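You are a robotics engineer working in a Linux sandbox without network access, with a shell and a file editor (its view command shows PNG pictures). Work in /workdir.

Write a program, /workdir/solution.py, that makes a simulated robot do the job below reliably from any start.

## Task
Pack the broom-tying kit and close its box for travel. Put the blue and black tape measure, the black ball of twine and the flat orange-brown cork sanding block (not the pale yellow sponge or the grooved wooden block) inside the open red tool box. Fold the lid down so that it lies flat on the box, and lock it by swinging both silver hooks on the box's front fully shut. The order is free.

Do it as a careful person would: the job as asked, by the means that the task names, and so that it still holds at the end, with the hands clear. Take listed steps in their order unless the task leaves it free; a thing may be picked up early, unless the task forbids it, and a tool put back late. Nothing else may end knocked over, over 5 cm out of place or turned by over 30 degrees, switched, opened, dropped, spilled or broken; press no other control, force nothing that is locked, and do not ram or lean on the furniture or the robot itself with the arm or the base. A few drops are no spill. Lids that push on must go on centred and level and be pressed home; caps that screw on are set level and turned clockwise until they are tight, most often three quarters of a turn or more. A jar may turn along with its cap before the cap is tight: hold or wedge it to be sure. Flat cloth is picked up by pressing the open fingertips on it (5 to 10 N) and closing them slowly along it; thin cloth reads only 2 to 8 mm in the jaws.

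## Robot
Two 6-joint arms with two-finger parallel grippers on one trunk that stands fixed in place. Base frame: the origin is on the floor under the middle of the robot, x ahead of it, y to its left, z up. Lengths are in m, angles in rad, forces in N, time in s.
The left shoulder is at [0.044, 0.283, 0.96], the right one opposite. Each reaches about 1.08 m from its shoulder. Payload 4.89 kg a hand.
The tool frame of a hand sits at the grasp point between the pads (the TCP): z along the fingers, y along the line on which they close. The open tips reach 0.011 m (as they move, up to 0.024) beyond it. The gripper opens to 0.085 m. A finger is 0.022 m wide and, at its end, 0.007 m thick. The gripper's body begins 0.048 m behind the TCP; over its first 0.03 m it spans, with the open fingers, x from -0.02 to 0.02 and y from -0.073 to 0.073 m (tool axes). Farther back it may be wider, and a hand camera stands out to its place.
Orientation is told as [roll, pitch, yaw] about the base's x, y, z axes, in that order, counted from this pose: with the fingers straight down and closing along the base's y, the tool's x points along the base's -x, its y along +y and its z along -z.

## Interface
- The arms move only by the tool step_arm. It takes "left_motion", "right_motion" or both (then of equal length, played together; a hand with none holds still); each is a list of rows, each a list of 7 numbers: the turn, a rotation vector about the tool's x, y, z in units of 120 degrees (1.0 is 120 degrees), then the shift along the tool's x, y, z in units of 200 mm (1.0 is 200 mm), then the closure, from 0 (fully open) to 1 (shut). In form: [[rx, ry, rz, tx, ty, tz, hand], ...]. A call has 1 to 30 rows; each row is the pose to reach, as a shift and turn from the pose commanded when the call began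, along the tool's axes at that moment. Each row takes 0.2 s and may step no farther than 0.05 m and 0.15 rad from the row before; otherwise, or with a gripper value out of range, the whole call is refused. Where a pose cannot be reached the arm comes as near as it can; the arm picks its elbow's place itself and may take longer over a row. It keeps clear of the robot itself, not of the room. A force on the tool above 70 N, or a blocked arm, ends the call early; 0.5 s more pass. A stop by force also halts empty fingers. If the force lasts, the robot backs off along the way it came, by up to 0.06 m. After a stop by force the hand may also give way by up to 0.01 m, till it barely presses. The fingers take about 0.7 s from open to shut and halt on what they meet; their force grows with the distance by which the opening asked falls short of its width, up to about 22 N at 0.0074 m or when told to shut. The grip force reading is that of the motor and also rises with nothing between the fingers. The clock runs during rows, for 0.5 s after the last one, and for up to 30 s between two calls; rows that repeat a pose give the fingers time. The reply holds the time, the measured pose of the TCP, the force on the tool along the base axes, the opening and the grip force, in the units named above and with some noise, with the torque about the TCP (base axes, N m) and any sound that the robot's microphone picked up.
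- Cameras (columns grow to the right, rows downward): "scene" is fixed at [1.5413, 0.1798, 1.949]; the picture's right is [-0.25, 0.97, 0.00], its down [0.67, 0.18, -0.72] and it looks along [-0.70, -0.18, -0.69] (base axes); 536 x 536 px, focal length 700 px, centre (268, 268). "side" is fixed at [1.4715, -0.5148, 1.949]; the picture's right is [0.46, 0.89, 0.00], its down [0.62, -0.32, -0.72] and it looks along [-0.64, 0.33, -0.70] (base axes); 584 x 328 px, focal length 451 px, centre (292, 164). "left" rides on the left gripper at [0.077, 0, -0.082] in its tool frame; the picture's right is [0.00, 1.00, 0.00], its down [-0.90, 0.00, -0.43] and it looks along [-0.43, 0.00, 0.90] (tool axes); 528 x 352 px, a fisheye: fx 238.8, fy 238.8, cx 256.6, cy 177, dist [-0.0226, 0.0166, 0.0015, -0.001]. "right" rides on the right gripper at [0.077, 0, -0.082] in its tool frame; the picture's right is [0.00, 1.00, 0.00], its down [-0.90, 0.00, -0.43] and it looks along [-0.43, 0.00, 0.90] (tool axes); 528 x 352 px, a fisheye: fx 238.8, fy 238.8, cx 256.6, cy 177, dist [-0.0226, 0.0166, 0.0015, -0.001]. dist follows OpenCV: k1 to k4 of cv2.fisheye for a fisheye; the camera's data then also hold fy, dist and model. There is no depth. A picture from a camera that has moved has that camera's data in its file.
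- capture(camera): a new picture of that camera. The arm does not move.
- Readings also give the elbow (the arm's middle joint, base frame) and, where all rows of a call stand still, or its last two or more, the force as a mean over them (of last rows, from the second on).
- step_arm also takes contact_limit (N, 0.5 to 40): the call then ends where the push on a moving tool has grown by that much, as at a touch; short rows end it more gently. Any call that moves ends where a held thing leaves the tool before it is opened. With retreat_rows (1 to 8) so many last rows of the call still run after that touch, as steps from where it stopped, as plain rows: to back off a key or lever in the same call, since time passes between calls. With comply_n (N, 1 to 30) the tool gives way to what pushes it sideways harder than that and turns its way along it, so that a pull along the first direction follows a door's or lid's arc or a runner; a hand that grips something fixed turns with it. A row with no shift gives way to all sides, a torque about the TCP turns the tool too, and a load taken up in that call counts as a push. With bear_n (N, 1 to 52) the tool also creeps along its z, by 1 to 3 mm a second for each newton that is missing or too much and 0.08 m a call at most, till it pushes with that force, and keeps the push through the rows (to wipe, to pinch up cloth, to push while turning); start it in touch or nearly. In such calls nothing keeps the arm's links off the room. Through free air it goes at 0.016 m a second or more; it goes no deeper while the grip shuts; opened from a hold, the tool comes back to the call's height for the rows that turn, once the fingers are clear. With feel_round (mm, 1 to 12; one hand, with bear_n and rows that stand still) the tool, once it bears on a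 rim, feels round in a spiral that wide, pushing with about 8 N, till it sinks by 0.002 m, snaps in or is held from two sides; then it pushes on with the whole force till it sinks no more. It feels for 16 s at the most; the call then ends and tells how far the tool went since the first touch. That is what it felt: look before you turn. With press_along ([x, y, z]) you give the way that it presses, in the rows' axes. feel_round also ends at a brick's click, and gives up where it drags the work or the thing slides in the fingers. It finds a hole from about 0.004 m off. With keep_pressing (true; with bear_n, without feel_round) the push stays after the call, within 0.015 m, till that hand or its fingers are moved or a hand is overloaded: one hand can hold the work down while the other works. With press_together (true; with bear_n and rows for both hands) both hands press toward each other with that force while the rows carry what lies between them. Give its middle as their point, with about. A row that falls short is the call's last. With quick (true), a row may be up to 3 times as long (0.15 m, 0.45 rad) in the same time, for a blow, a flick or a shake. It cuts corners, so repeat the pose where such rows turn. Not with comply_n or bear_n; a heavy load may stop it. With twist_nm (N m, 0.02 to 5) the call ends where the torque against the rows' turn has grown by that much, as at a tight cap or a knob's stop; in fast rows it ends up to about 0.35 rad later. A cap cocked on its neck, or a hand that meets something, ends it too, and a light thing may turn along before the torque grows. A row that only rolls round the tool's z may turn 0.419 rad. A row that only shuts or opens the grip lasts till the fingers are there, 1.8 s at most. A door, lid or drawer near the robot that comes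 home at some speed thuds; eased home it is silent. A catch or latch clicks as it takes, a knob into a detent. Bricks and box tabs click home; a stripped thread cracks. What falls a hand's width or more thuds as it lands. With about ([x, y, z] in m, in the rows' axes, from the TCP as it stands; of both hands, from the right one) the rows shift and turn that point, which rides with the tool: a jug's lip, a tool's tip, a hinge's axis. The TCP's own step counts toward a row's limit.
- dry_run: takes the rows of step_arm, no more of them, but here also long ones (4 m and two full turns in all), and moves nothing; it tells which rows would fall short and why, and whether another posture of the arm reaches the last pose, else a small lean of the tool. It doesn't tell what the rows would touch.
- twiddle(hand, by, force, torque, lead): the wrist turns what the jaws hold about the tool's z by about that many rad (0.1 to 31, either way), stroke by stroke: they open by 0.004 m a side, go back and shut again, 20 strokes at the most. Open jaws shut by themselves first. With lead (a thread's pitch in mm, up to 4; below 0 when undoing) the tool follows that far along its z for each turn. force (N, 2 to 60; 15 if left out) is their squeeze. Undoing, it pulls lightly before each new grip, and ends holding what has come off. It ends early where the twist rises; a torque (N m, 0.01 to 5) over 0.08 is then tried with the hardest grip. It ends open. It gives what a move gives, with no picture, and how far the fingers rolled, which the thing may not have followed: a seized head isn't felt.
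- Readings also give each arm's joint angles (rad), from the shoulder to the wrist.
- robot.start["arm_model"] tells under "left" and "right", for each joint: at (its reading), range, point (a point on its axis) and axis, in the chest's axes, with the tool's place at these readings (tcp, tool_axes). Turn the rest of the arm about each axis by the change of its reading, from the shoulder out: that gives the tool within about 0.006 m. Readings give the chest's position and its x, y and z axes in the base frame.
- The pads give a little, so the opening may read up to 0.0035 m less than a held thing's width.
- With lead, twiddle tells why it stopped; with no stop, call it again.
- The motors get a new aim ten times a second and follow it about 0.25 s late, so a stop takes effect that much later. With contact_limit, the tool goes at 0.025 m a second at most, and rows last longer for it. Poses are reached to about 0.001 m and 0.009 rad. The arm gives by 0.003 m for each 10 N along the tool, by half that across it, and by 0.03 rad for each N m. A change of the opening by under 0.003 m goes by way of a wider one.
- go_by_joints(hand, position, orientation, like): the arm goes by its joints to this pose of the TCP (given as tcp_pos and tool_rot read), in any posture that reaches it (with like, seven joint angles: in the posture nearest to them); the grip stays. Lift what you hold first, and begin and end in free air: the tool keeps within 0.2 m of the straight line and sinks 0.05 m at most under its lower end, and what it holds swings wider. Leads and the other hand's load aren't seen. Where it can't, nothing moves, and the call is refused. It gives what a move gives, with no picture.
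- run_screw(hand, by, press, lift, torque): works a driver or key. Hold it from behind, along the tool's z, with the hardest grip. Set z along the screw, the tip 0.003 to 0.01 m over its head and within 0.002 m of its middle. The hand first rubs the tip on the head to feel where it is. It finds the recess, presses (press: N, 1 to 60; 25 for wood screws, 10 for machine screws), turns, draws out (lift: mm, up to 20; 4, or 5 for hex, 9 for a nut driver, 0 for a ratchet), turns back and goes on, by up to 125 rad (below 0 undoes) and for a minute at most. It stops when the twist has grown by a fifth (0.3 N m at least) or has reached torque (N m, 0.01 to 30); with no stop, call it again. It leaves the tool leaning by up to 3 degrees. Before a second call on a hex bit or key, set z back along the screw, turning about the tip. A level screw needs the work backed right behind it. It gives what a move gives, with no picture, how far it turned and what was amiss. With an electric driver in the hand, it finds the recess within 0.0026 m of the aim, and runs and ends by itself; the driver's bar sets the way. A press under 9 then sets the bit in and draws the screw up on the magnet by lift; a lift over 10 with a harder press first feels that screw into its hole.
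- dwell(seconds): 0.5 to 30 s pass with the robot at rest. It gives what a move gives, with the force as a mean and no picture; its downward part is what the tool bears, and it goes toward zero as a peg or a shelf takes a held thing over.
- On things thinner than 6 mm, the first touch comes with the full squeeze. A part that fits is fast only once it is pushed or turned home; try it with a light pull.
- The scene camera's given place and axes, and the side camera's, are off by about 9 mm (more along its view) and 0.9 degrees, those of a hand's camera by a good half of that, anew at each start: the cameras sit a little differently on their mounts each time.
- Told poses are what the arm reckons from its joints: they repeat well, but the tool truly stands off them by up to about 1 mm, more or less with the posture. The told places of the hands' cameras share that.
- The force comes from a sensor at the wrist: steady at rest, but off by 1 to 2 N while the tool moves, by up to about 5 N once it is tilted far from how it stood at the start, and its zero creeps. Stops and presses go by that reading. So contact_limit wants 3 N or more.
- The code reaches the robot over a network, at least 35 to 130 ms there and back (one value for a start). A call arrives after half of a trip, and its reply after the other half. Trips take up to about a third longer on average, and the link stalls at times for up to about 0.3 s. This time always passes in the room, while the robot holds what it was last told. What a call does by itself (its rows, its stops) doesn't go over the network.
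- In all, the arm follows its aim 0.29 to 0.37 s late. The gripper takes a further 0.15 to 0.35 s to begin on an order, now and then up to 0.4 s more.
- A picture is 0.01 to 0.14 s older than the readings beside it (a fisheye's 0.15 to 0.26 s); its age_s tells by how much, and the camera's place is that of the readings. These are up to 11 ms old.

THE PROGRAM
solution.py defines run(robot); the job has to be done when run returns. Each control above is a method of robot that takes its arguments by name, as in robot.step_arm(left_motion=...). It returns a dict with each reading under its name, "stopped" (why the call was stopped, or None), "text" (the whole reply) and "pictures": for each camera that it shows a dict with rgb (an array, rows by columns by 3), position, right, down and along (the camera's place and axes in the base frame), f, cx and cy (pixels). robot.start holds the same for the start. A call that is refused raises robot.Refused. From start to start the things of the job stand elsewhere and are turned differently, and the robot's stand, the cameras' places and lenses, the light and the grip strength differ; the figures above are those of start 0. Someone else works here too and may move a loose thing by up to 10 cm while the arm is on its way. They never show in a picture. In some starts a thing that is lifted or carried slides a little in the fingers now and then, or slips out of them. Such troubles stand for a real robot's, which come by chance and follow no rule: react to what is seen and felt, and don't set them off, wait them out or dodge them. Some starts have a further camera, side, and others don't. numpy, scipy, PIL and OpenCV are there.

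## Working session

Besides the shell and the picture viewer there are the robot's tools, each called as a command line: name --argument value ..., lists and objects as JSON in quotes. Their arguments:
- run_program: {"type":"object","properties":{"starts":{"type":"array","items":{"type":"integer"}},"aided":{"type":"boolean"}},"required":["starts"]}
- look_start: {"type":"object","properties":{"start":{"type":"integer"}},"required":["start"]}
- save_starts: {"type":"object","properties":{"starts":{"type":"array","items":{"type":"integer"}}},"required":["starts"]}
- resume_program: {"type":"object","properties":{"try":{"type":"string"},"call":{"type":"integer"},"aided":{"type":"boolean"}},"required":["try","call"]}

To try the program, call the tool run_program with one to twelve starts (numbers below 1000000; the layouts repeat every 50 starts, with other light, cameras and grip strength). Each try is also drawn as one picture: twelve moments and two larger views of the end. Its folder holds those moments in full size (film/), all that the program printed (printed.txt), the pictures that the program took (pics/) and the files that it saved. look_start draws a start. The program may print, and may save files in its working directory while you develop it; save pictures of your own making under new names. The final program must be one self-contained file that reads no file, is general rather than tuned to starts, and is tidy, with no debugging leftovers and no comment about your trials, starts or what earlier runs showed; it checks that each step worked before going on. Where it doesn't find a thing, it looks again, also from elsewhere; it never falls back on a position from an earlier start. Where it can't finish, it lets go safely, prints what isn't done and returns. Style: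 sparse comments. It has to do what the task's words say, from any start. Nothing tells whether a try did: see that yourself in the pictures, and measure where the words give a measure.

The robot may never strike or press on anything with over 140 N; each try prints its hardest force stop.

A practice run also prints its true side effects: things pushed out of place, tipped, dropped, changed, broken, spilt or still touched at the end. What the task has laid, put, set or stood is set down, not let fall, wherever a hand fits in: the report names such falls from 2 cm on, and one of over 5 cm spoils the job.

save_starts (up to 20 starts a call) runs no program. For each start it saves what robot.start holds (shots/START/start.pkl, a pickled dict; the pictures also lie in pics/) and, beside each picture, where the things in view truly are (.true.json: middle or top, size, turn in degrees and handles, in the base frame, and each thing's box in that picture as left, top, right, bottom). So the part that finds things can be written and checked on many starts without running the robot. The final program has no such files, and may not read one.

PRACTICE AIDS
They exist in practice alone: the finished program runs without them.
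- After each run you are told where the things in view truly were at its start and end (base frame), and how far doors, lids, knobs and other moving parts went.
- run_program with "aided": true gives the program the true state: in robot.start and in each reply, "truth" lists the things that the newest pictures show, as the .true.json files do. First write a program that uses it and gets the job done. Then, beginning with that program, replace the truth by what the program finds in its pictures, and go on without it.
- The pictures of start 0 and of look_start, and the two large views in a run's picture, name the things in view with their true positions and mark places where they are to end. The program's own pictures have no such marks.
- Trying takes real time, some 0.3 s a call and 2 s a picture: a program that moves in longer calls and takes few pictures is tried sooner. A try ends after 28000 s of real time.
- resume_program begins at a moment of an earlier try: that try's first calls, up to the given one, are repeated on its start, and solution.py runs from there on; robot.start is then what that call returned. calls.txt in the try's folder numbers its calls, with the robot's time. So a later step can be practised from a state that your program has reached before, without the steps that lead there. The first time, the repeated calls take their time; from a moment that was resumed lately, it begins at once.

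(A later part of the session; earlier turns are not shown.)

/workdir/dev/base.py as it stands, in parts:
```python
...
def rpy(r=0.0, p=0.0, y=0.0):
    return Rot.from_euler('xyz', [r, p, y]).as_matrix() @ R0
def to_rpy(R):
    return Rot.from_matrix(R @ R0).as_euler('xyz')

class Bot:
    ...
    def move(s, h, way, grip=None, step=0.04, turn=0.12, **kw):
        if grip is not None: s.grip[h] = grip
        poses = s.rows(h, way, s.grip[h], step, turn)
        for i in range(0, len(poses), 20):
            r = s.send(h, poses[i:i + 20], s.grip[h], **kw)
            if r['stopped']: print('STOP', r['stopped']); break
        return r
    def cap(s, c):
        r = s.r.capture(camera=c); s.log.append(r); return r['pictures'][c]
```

View /workdir/view/a.png

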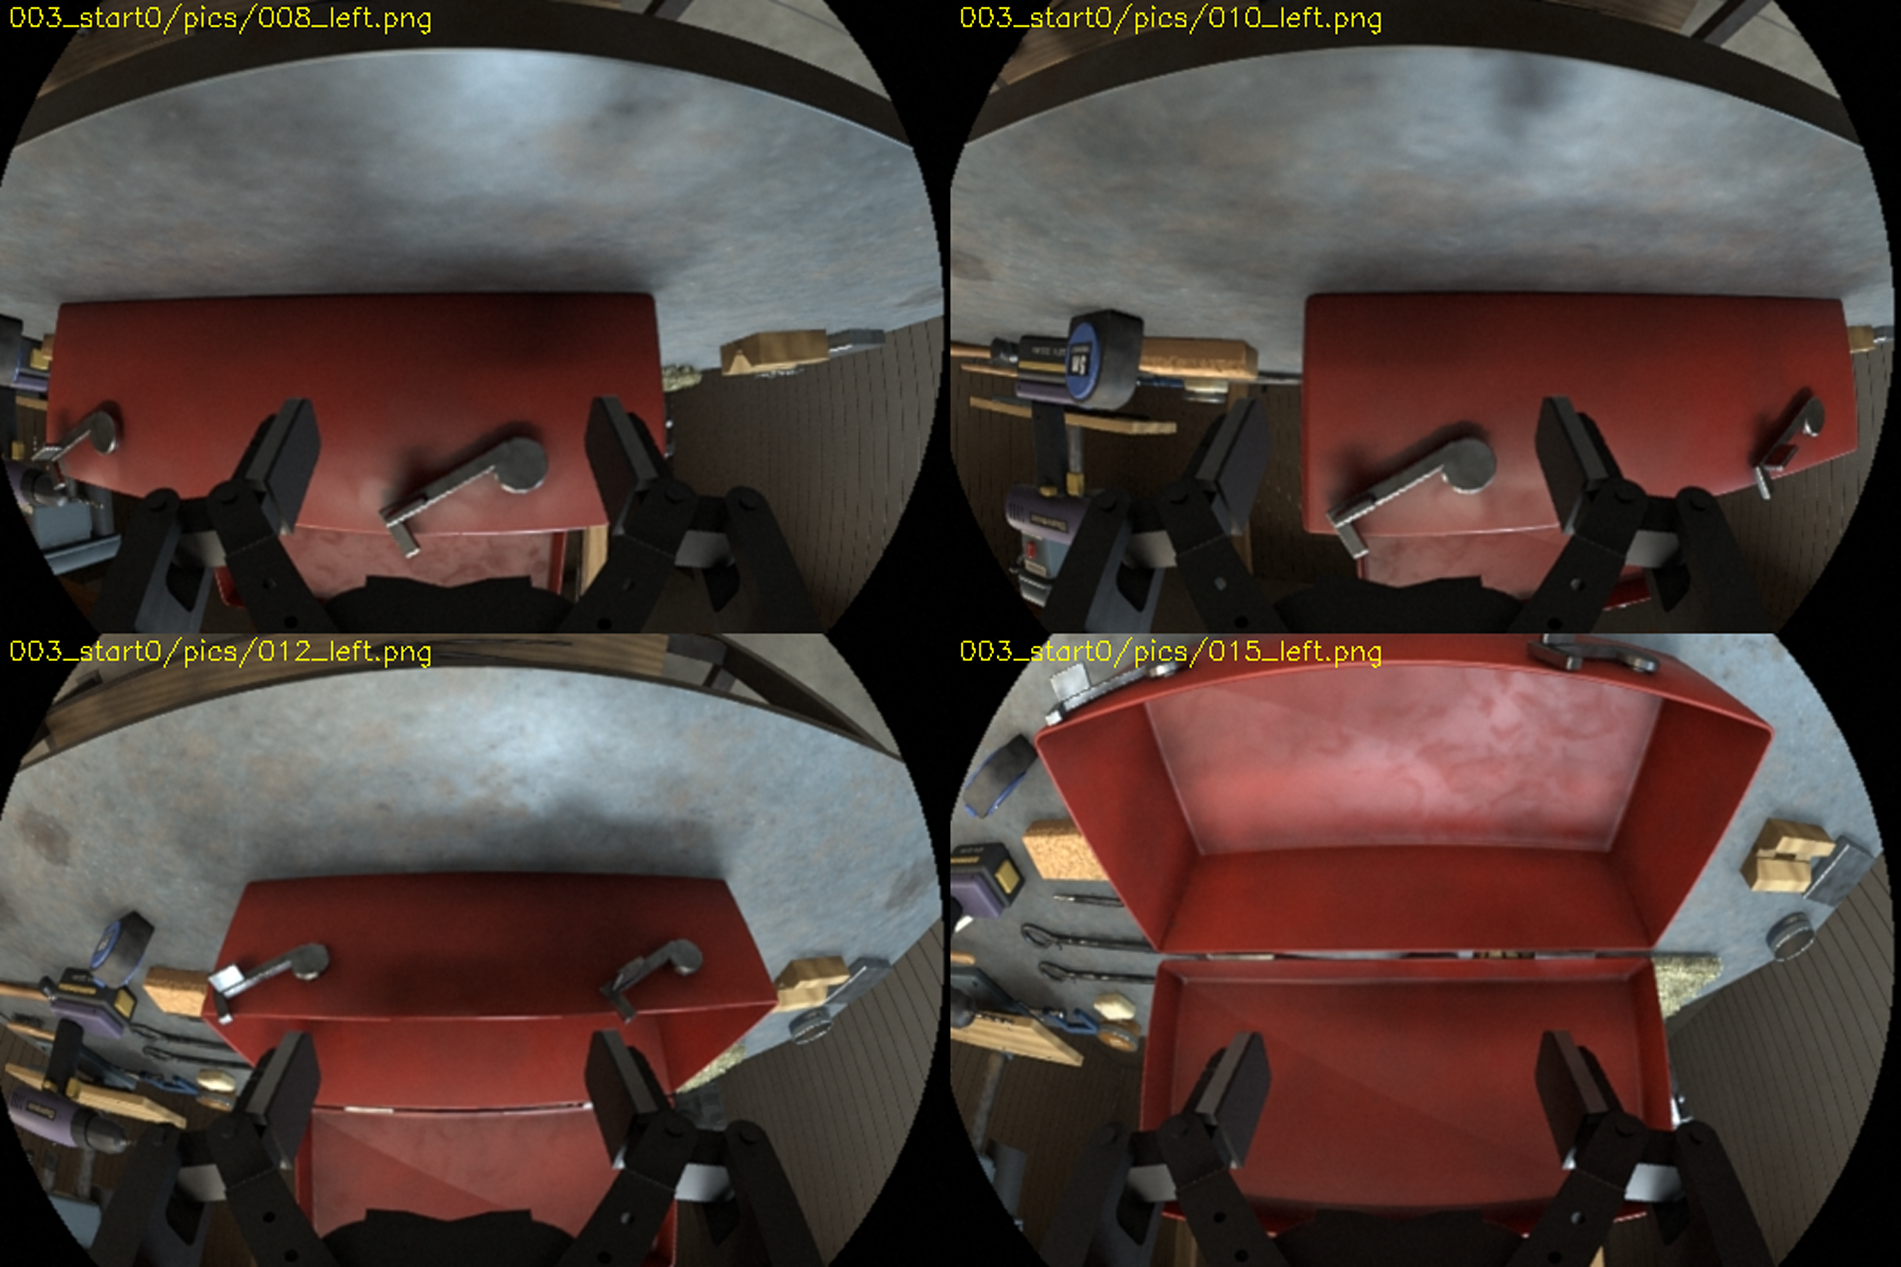

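View /workdir/view/b.png

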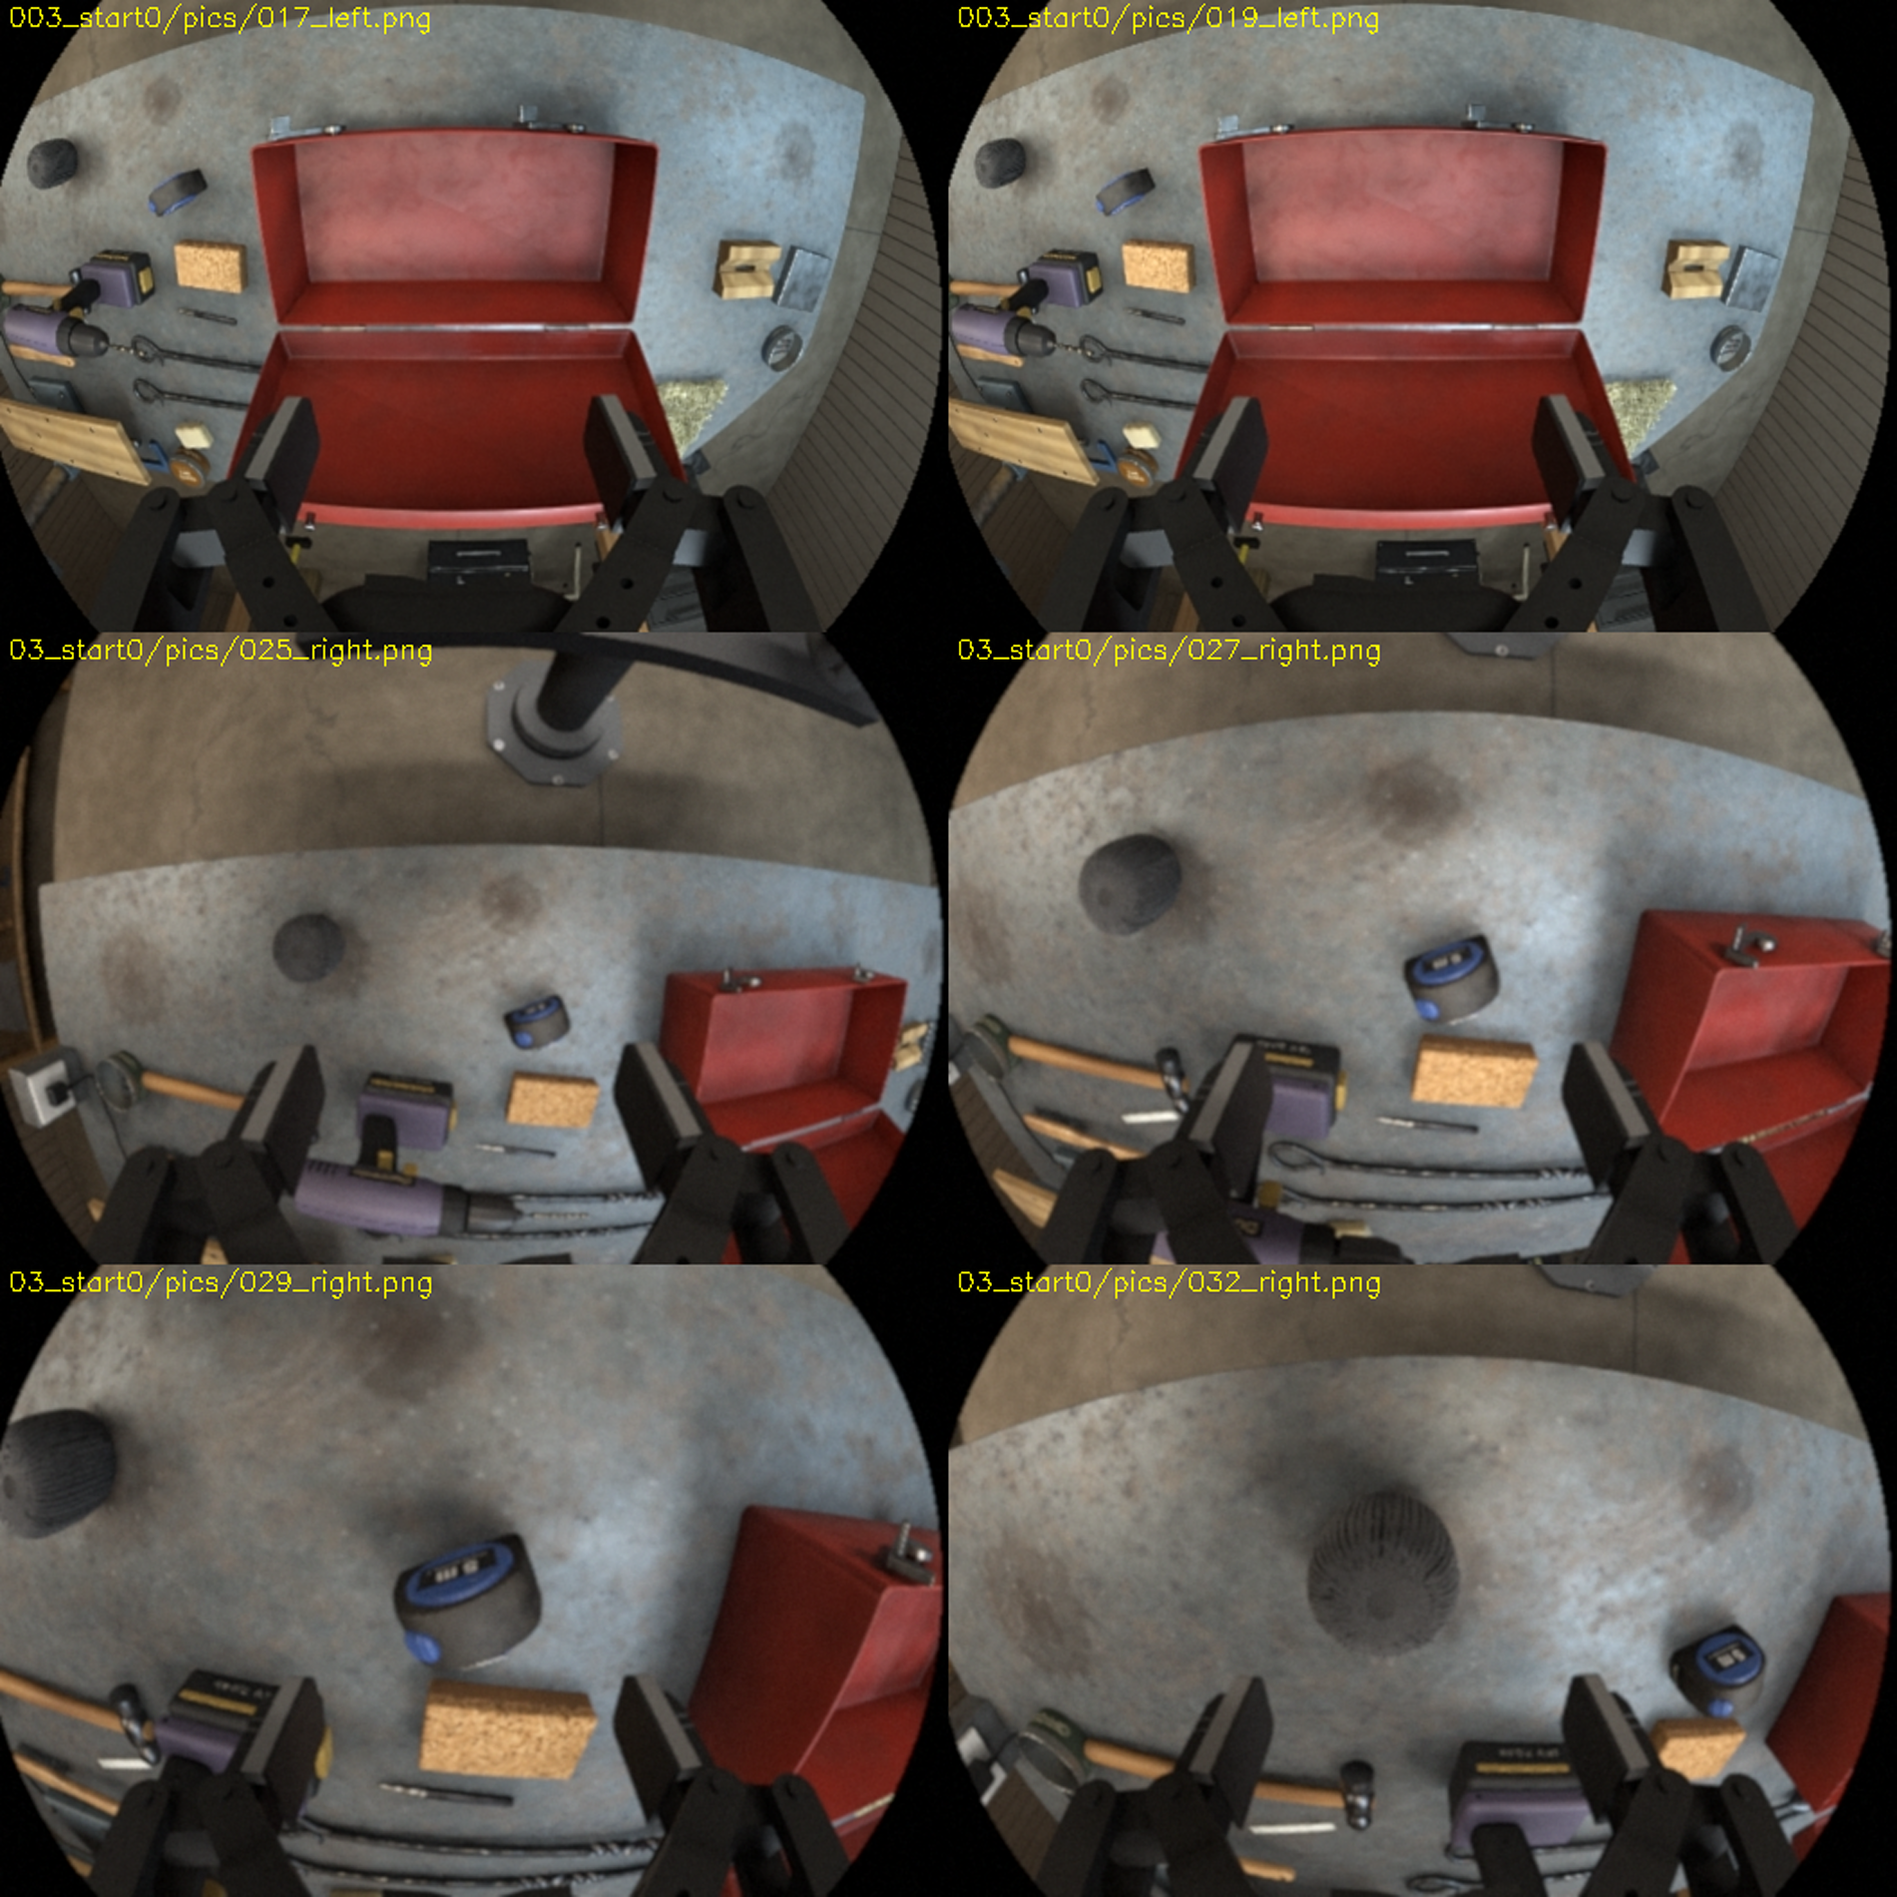

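View /workdir/view/c.png

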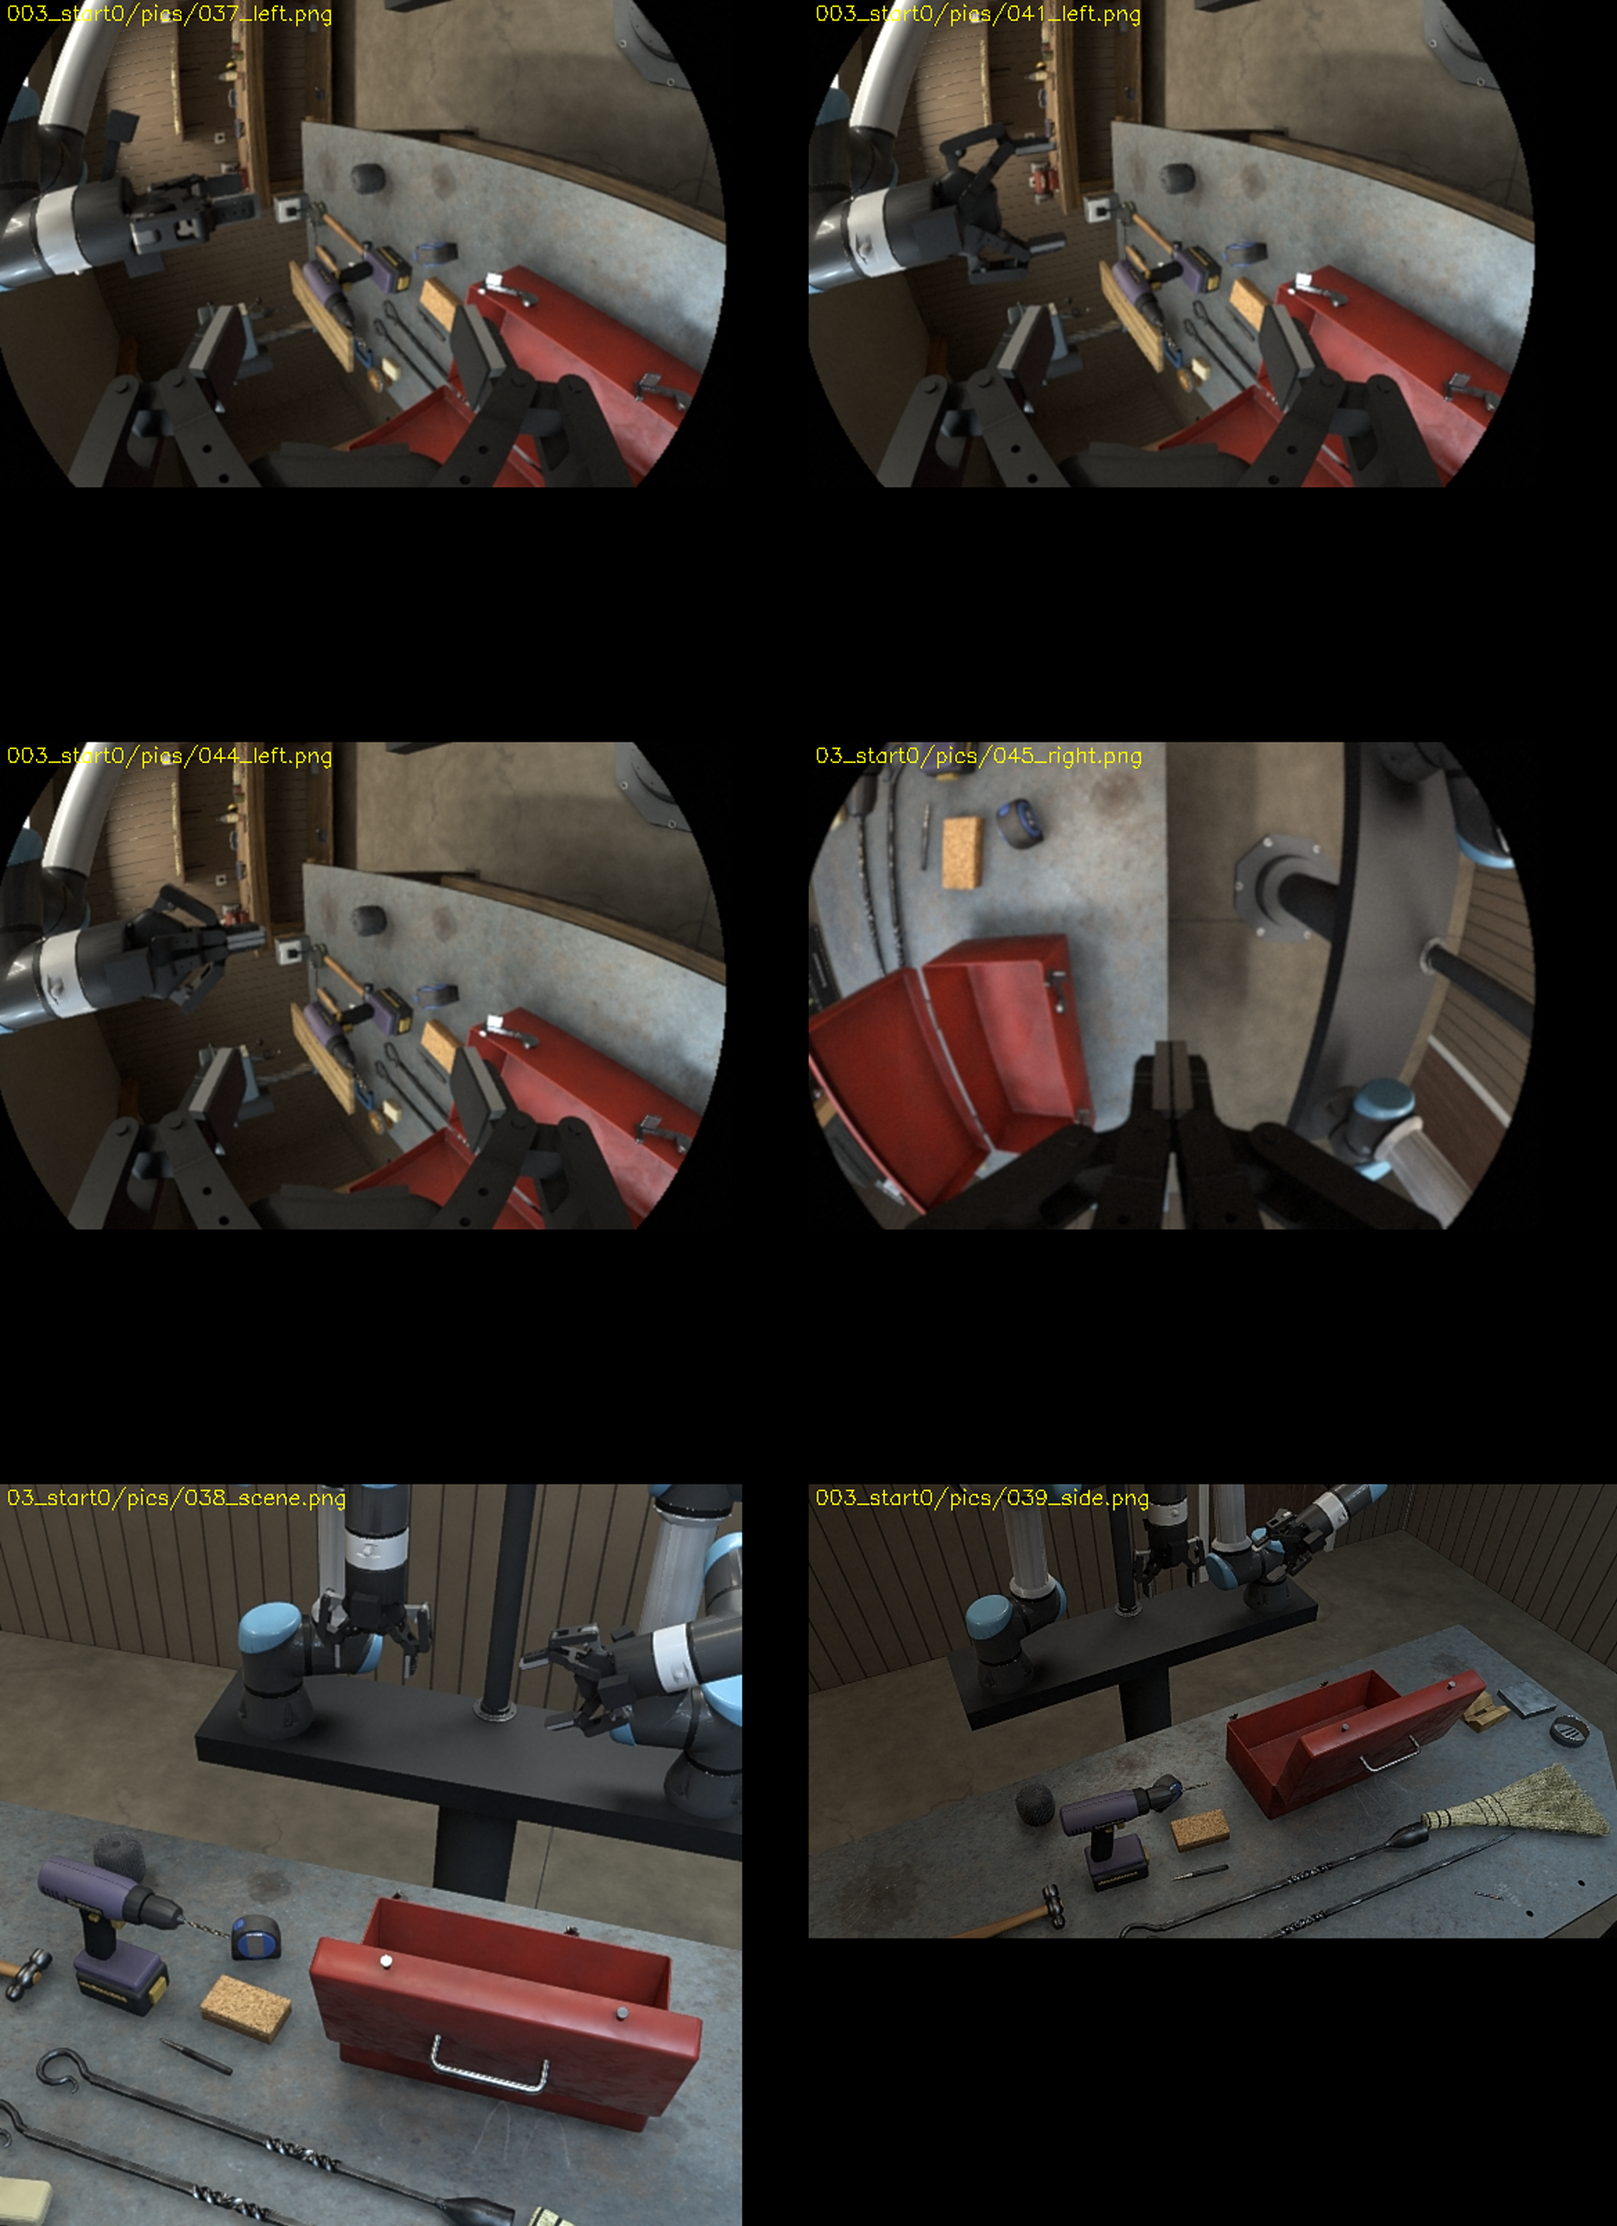

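```bash
cd /workdir; grep -v -E "^right_|^chest|^\{" runs/003_start0/printed.txt | tail -62 | cut -c1-250 | grep -v -E "grip_w|grasp_f|moment"
```

```text
left_tcp_pos: [0.5698, 0.2395, 0.9298]
left_tool_rot: [-0.002, -0.899, 0.003]
left_ft_force: [-0.6, -1.7, 1.1]
left_joint angles: [0.141, 0.311, 0.0, 2.438, 3.643, 1.682, 0.091]
left_elbow: [0.1869, 0.3951, 1.3648]
left joints allow a turn about the tool's z of: [3.142, -2.967]
clock: 8.4
left_tcp_pos: [0.5703, -0.0001, 0.9303]
left_tool_rot: [0.002, -0.899, 0.003]
left_ft_force: [-0.6, -1.5, 0.4]
left_joint angles: [0.663, 0.52, 0.0, 1.997, 3.297, 2.077, 0.456]
left_elbow: [0.222, 0.2839, 1.3289]
left joints allow a turn about the tool's z of: [3.491, -2.618]
clock: 11.2
left_tcp_pos: [0.5508, 0.1201, 1.0502]
left_tool_rot: [0.002, -0.504, -0.009]
left_ft_force: [-0.6, -0.6, 0.1]
left_joint angles: [0.393, 0.04, 0.0, 1.976, 2.489, 1.754, 0.34]
left_elbow: [0.073, 0.4069, 1.3851]
left joints allow a turn about the tool's z of: [3.316, -2.618]
clock: 13.9
left_tcp_pos: [0.7195, 0.151, 1.1193]
left_tool_rot: [0.0, -0.497, 0.002]
left_ft_force: [-1.0, -0.5, 0.1]
left_joint angles: [0.236, 0.286, 0.0, 1.496, 2.269, 1.682, 0.209]
left_elbow: [0.1749, 0.3848, 1.368]
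left joints allow a turn about the tool's z of: [3.142, -2.793]
clock: 16.0
left_tcp_pos: [0.7186, 0.1505, 1.2877]
left_tool_rot: [-0.004, -0.042, 0.002]
left_ft_force: [-0.3, -0.2, 0.6]
left_joint angles: [0.201, 0.777, 0.0, 0.061, 0.88, 1.576, 0.202]
left_elbow: [0.35, 0.3539, 1.2628]
left hand out of reach, approached as far as the arm can: row 5 (row 5: joint 3 at its end (1 is at the shoulder); short by 0.013 m and 0.035 rad)
left joints allow a turn about the tool's z of: [3.142, -2.793]
clock: 17.0
left_tcp_pos: [0.7197, 0.1511, 1.2868]
left_tool_rot: [-0.003, -0.04, 0.002]
left_ft_force: [0.1, -0.1, 0.2]
left_joint angles: [0.199, 0.789, 0.0, 0.038, 0.867, 1.576, 0.202]
left_elbow: [0.354, 0.3528, 1.259]
left hand out of reach, approached as far as the arm can: row 1 (row 1: joint 3 at its end (1 is at the shoulder); short by 0.036 m and 0.07 rad)
left joints allow a turn about the tool's z of: [3.142, -2.793]
left hand would fall short: row 1 (row 1: joint 3 at its end (1 is at the shoulder); short by 0.198 m and 0.0 rad; no clear posture reaches the last pose from here)
```

```bash
cd /workdir; cat > dev/kin.py <<'E'
import numpy as np
from scipy.spatial.transform import Rotation as Rot
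def spin(axis, a):
    x, y, z = axis
    K = np.array([[0, -z, y], [z, 0, -x], [-y, x, 0]])
    return np.eye(3) + np.sin(a) * K + (1 - np.cos(a)) * K @ K
class Chain:
    LIVE = [0, 1, 3, 4, 5, 6]
    def __init__(self, model, chest):
        pick = lambda k: np.array(model[k], float)[self.LIVE]
        self.at, self.range, self.point = pick('at'), pick('range'), pick('point') + chest
        self.axis = pick('axis') / np.linalg.norm(pick('axis'), axis=1)[:, None]
        self.tcp = np.array(model['tcp']) + chest
        self.tool = Rot.from_matrix(np.array(model['tool_axes']).T).as_matrix()
    def forward(self, q):
        R, t, pts, axes = np.eye(3), np.zeros(3), [], []
        for p, a, d in zip(self.point, self.axis, q - self.at):
            pts.append(R @ p + t); axes.append(R @ a)
            R = R @ spin(a, d); t = pts[-1] - R @ p
        return R @ self.tcp + t, R @ self.tool, np.array(pts), np.array(axes)
    def inverse(self, p, R, q):
        q = np.array(q, float)
        for _ in range(40):
            p1, R1, pts, axes = self.forward(q)
            e = np.r_[p - p1, 0.3 * Rot.from_matrix(R @ R1.T).as_rotvec()]
            if np.abs(e).max() < 3e-4: return q
            J = np.vstack([np.cross(axes, p1 - pts).T, 0.3 * axes.T])
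            d = J.T @ np.linalg.solve(J @ J.T + 1e-4 * np.eye(6), e)
            q = np.clip(q + d / max(1, np.abs(d).max() / 0.4), self.range[:, 0], self.range[:, 1])
        return None
E
cat > /tmp/t.py <<'E'
import sys; sys.path.insert(0,'/workdir/dev')
from base import *; from kin import *
s=pickle.load(open('/workdir/shots/0/start.pkl','rb'))
for h in ('left','right'):
    c=Chain(s['arm_model'][h],np.array(s['chest position']))
    if h=='left':
        p,R,_,_=c.forward(np.array([0.663, 0.52, 1.997, 3.297, 2.077, 0.456])); print(p,to_rpy(R))
    print(np.linalg.norm(np.diff(np.vstack([c.point,c.tcp]),axis=0),axis=1))
    for P,r in ([((0.5,0.42,1.22),(0,0,0)),((0.55,0.15,1.22),(0,0,0)),((0.5,0.3,1.2),(0,0,-1.0)),((0.5,0.3,1.2),(0,0,1.0)),((0.55,0.3,1.15),(0,-0.6,0))] if h=='left' else [((0.55,-0.4,1.2),(0,0,0)),((0.55,-0.12,1.2),(0,0,0)),((0.62,-0.3,1.2),(0,0,1.0)),((0.62,-0.2,1.2),(0,0,-1.0)),((0.52,-0.25,1.12),(0,-0.55,0))]):
        t=time.time(); print(P,r,c.inverse(np.array(P),rpy(*r),c.at),time.time()-t)
E
python3 /tmp/t.py
cat dev/base.py > solution.py; cat >> solution.py <<'E'
def run(robot):
    b = Bot(robot)
    def look(h, p, r):
        r = b.move(h, [(p, rpy(*r))]*3)
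        if 'reach' in r['text']: print(h, p, r['text'][-300:])
        b.cap(h)
    for P,r in [((0.55,0.15,1.22),(0,0,0)),((0.55,0.22,1.2),(0,0,1.0)),((0.55,0.3,1.12),(0,-0.55,0)),((0.55,0.4,1.2),(0,0,-1.0)),((0.5,0.5,1.22),(0,0,-0.6))]:
        look('left',P,r)
    for P,r in [((0.55,-0.1,1.2),(0,0,0)),((0.62,-0.15,1.2),(0,0,-1.0)),((0.52,-0.25,1.12),(0,-0.55,0)),((0.62,-0.35,1.2),(0,0,1.0)),((0.55,-0.42,1.2),(0,0,0))]:
        look('right',P,r)
E
```

```text
[5.70037132e-01 2.69732372e-04 9.30554689e-01] [-2.16308351e-04 -8.99689302e-01  4.89050844e-03]
[0.13800743 0.4447416  0.3920364  0.12694239 0.14139569 0.14210004]
(0.5, 0.42, 1.22) (0, 0, 0) [-0.3098929  -0.15155285  1.51166707  1.36027763  1.57079541 -0.30989595] 0.0023620128631591797
(0.55, 0.15, 1.22) (0, 0, 0) [0.26116451 0.14033623 1.22174104 1.36228842 1.5708058  0.26118614] 0.0013108253479003906
(0.5, 0.3, 1.2) (0, 0, -1.0) [-0.03247026 -0.12122022  1.53775596  1.41669176  1.57080088 -1.03246874] 0.001992940902709961
(0.5, 0.3, 1.2) (0, 0, 1.0) [-0.03250938 -0.12123568  1.53776465  1.41668137  1.57077231  0.96743226] 0.0008831024169921875
(0.55, 0.3, 1.15) (0, -0.6, 0) [-0.04051907 -0.28402815  2.04615638  2.36189331  1.54793442 -0.03345222] 0.0010178089141845703
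[0.13800297 0.44474062 0.39204089 0.12696082 0.1413913  0.1421006 ]
(0.55, -0.4, 1.2) (0, 0, 0) [-0.2354921  -0.03750922  1.46147147  1.42395171  1.57089658 -0.23544065] 0.0010063648223876953
(0.55, -0.12, 1.2) (0, 0, 0) [0.31422462 0.17034986 1.23849597 1.40881486 1.57090542 0.31428423] 0.0008234977722167969
(0.62, -0.3, 1.2) (0, 0, 1.0) [-0.02462948  0.1653524   1.24471229  1.41009463  1.57091074 -1.02453178] 0.0010943412780761719
(0.62, -0.2, 1.2) (0, 0, -1.0) [0.1499496  0.23964696 1.15369613 1.39331815 1.57090699 1.15000913] 0.0010263919830322266
(0.52, -0.25, 1.12) (0, -0.55, 0) [ 0.10583163 -0.27667407  2.09093702  2.36171727  1.62615409  0.09037399] 0.001047372817993164
```

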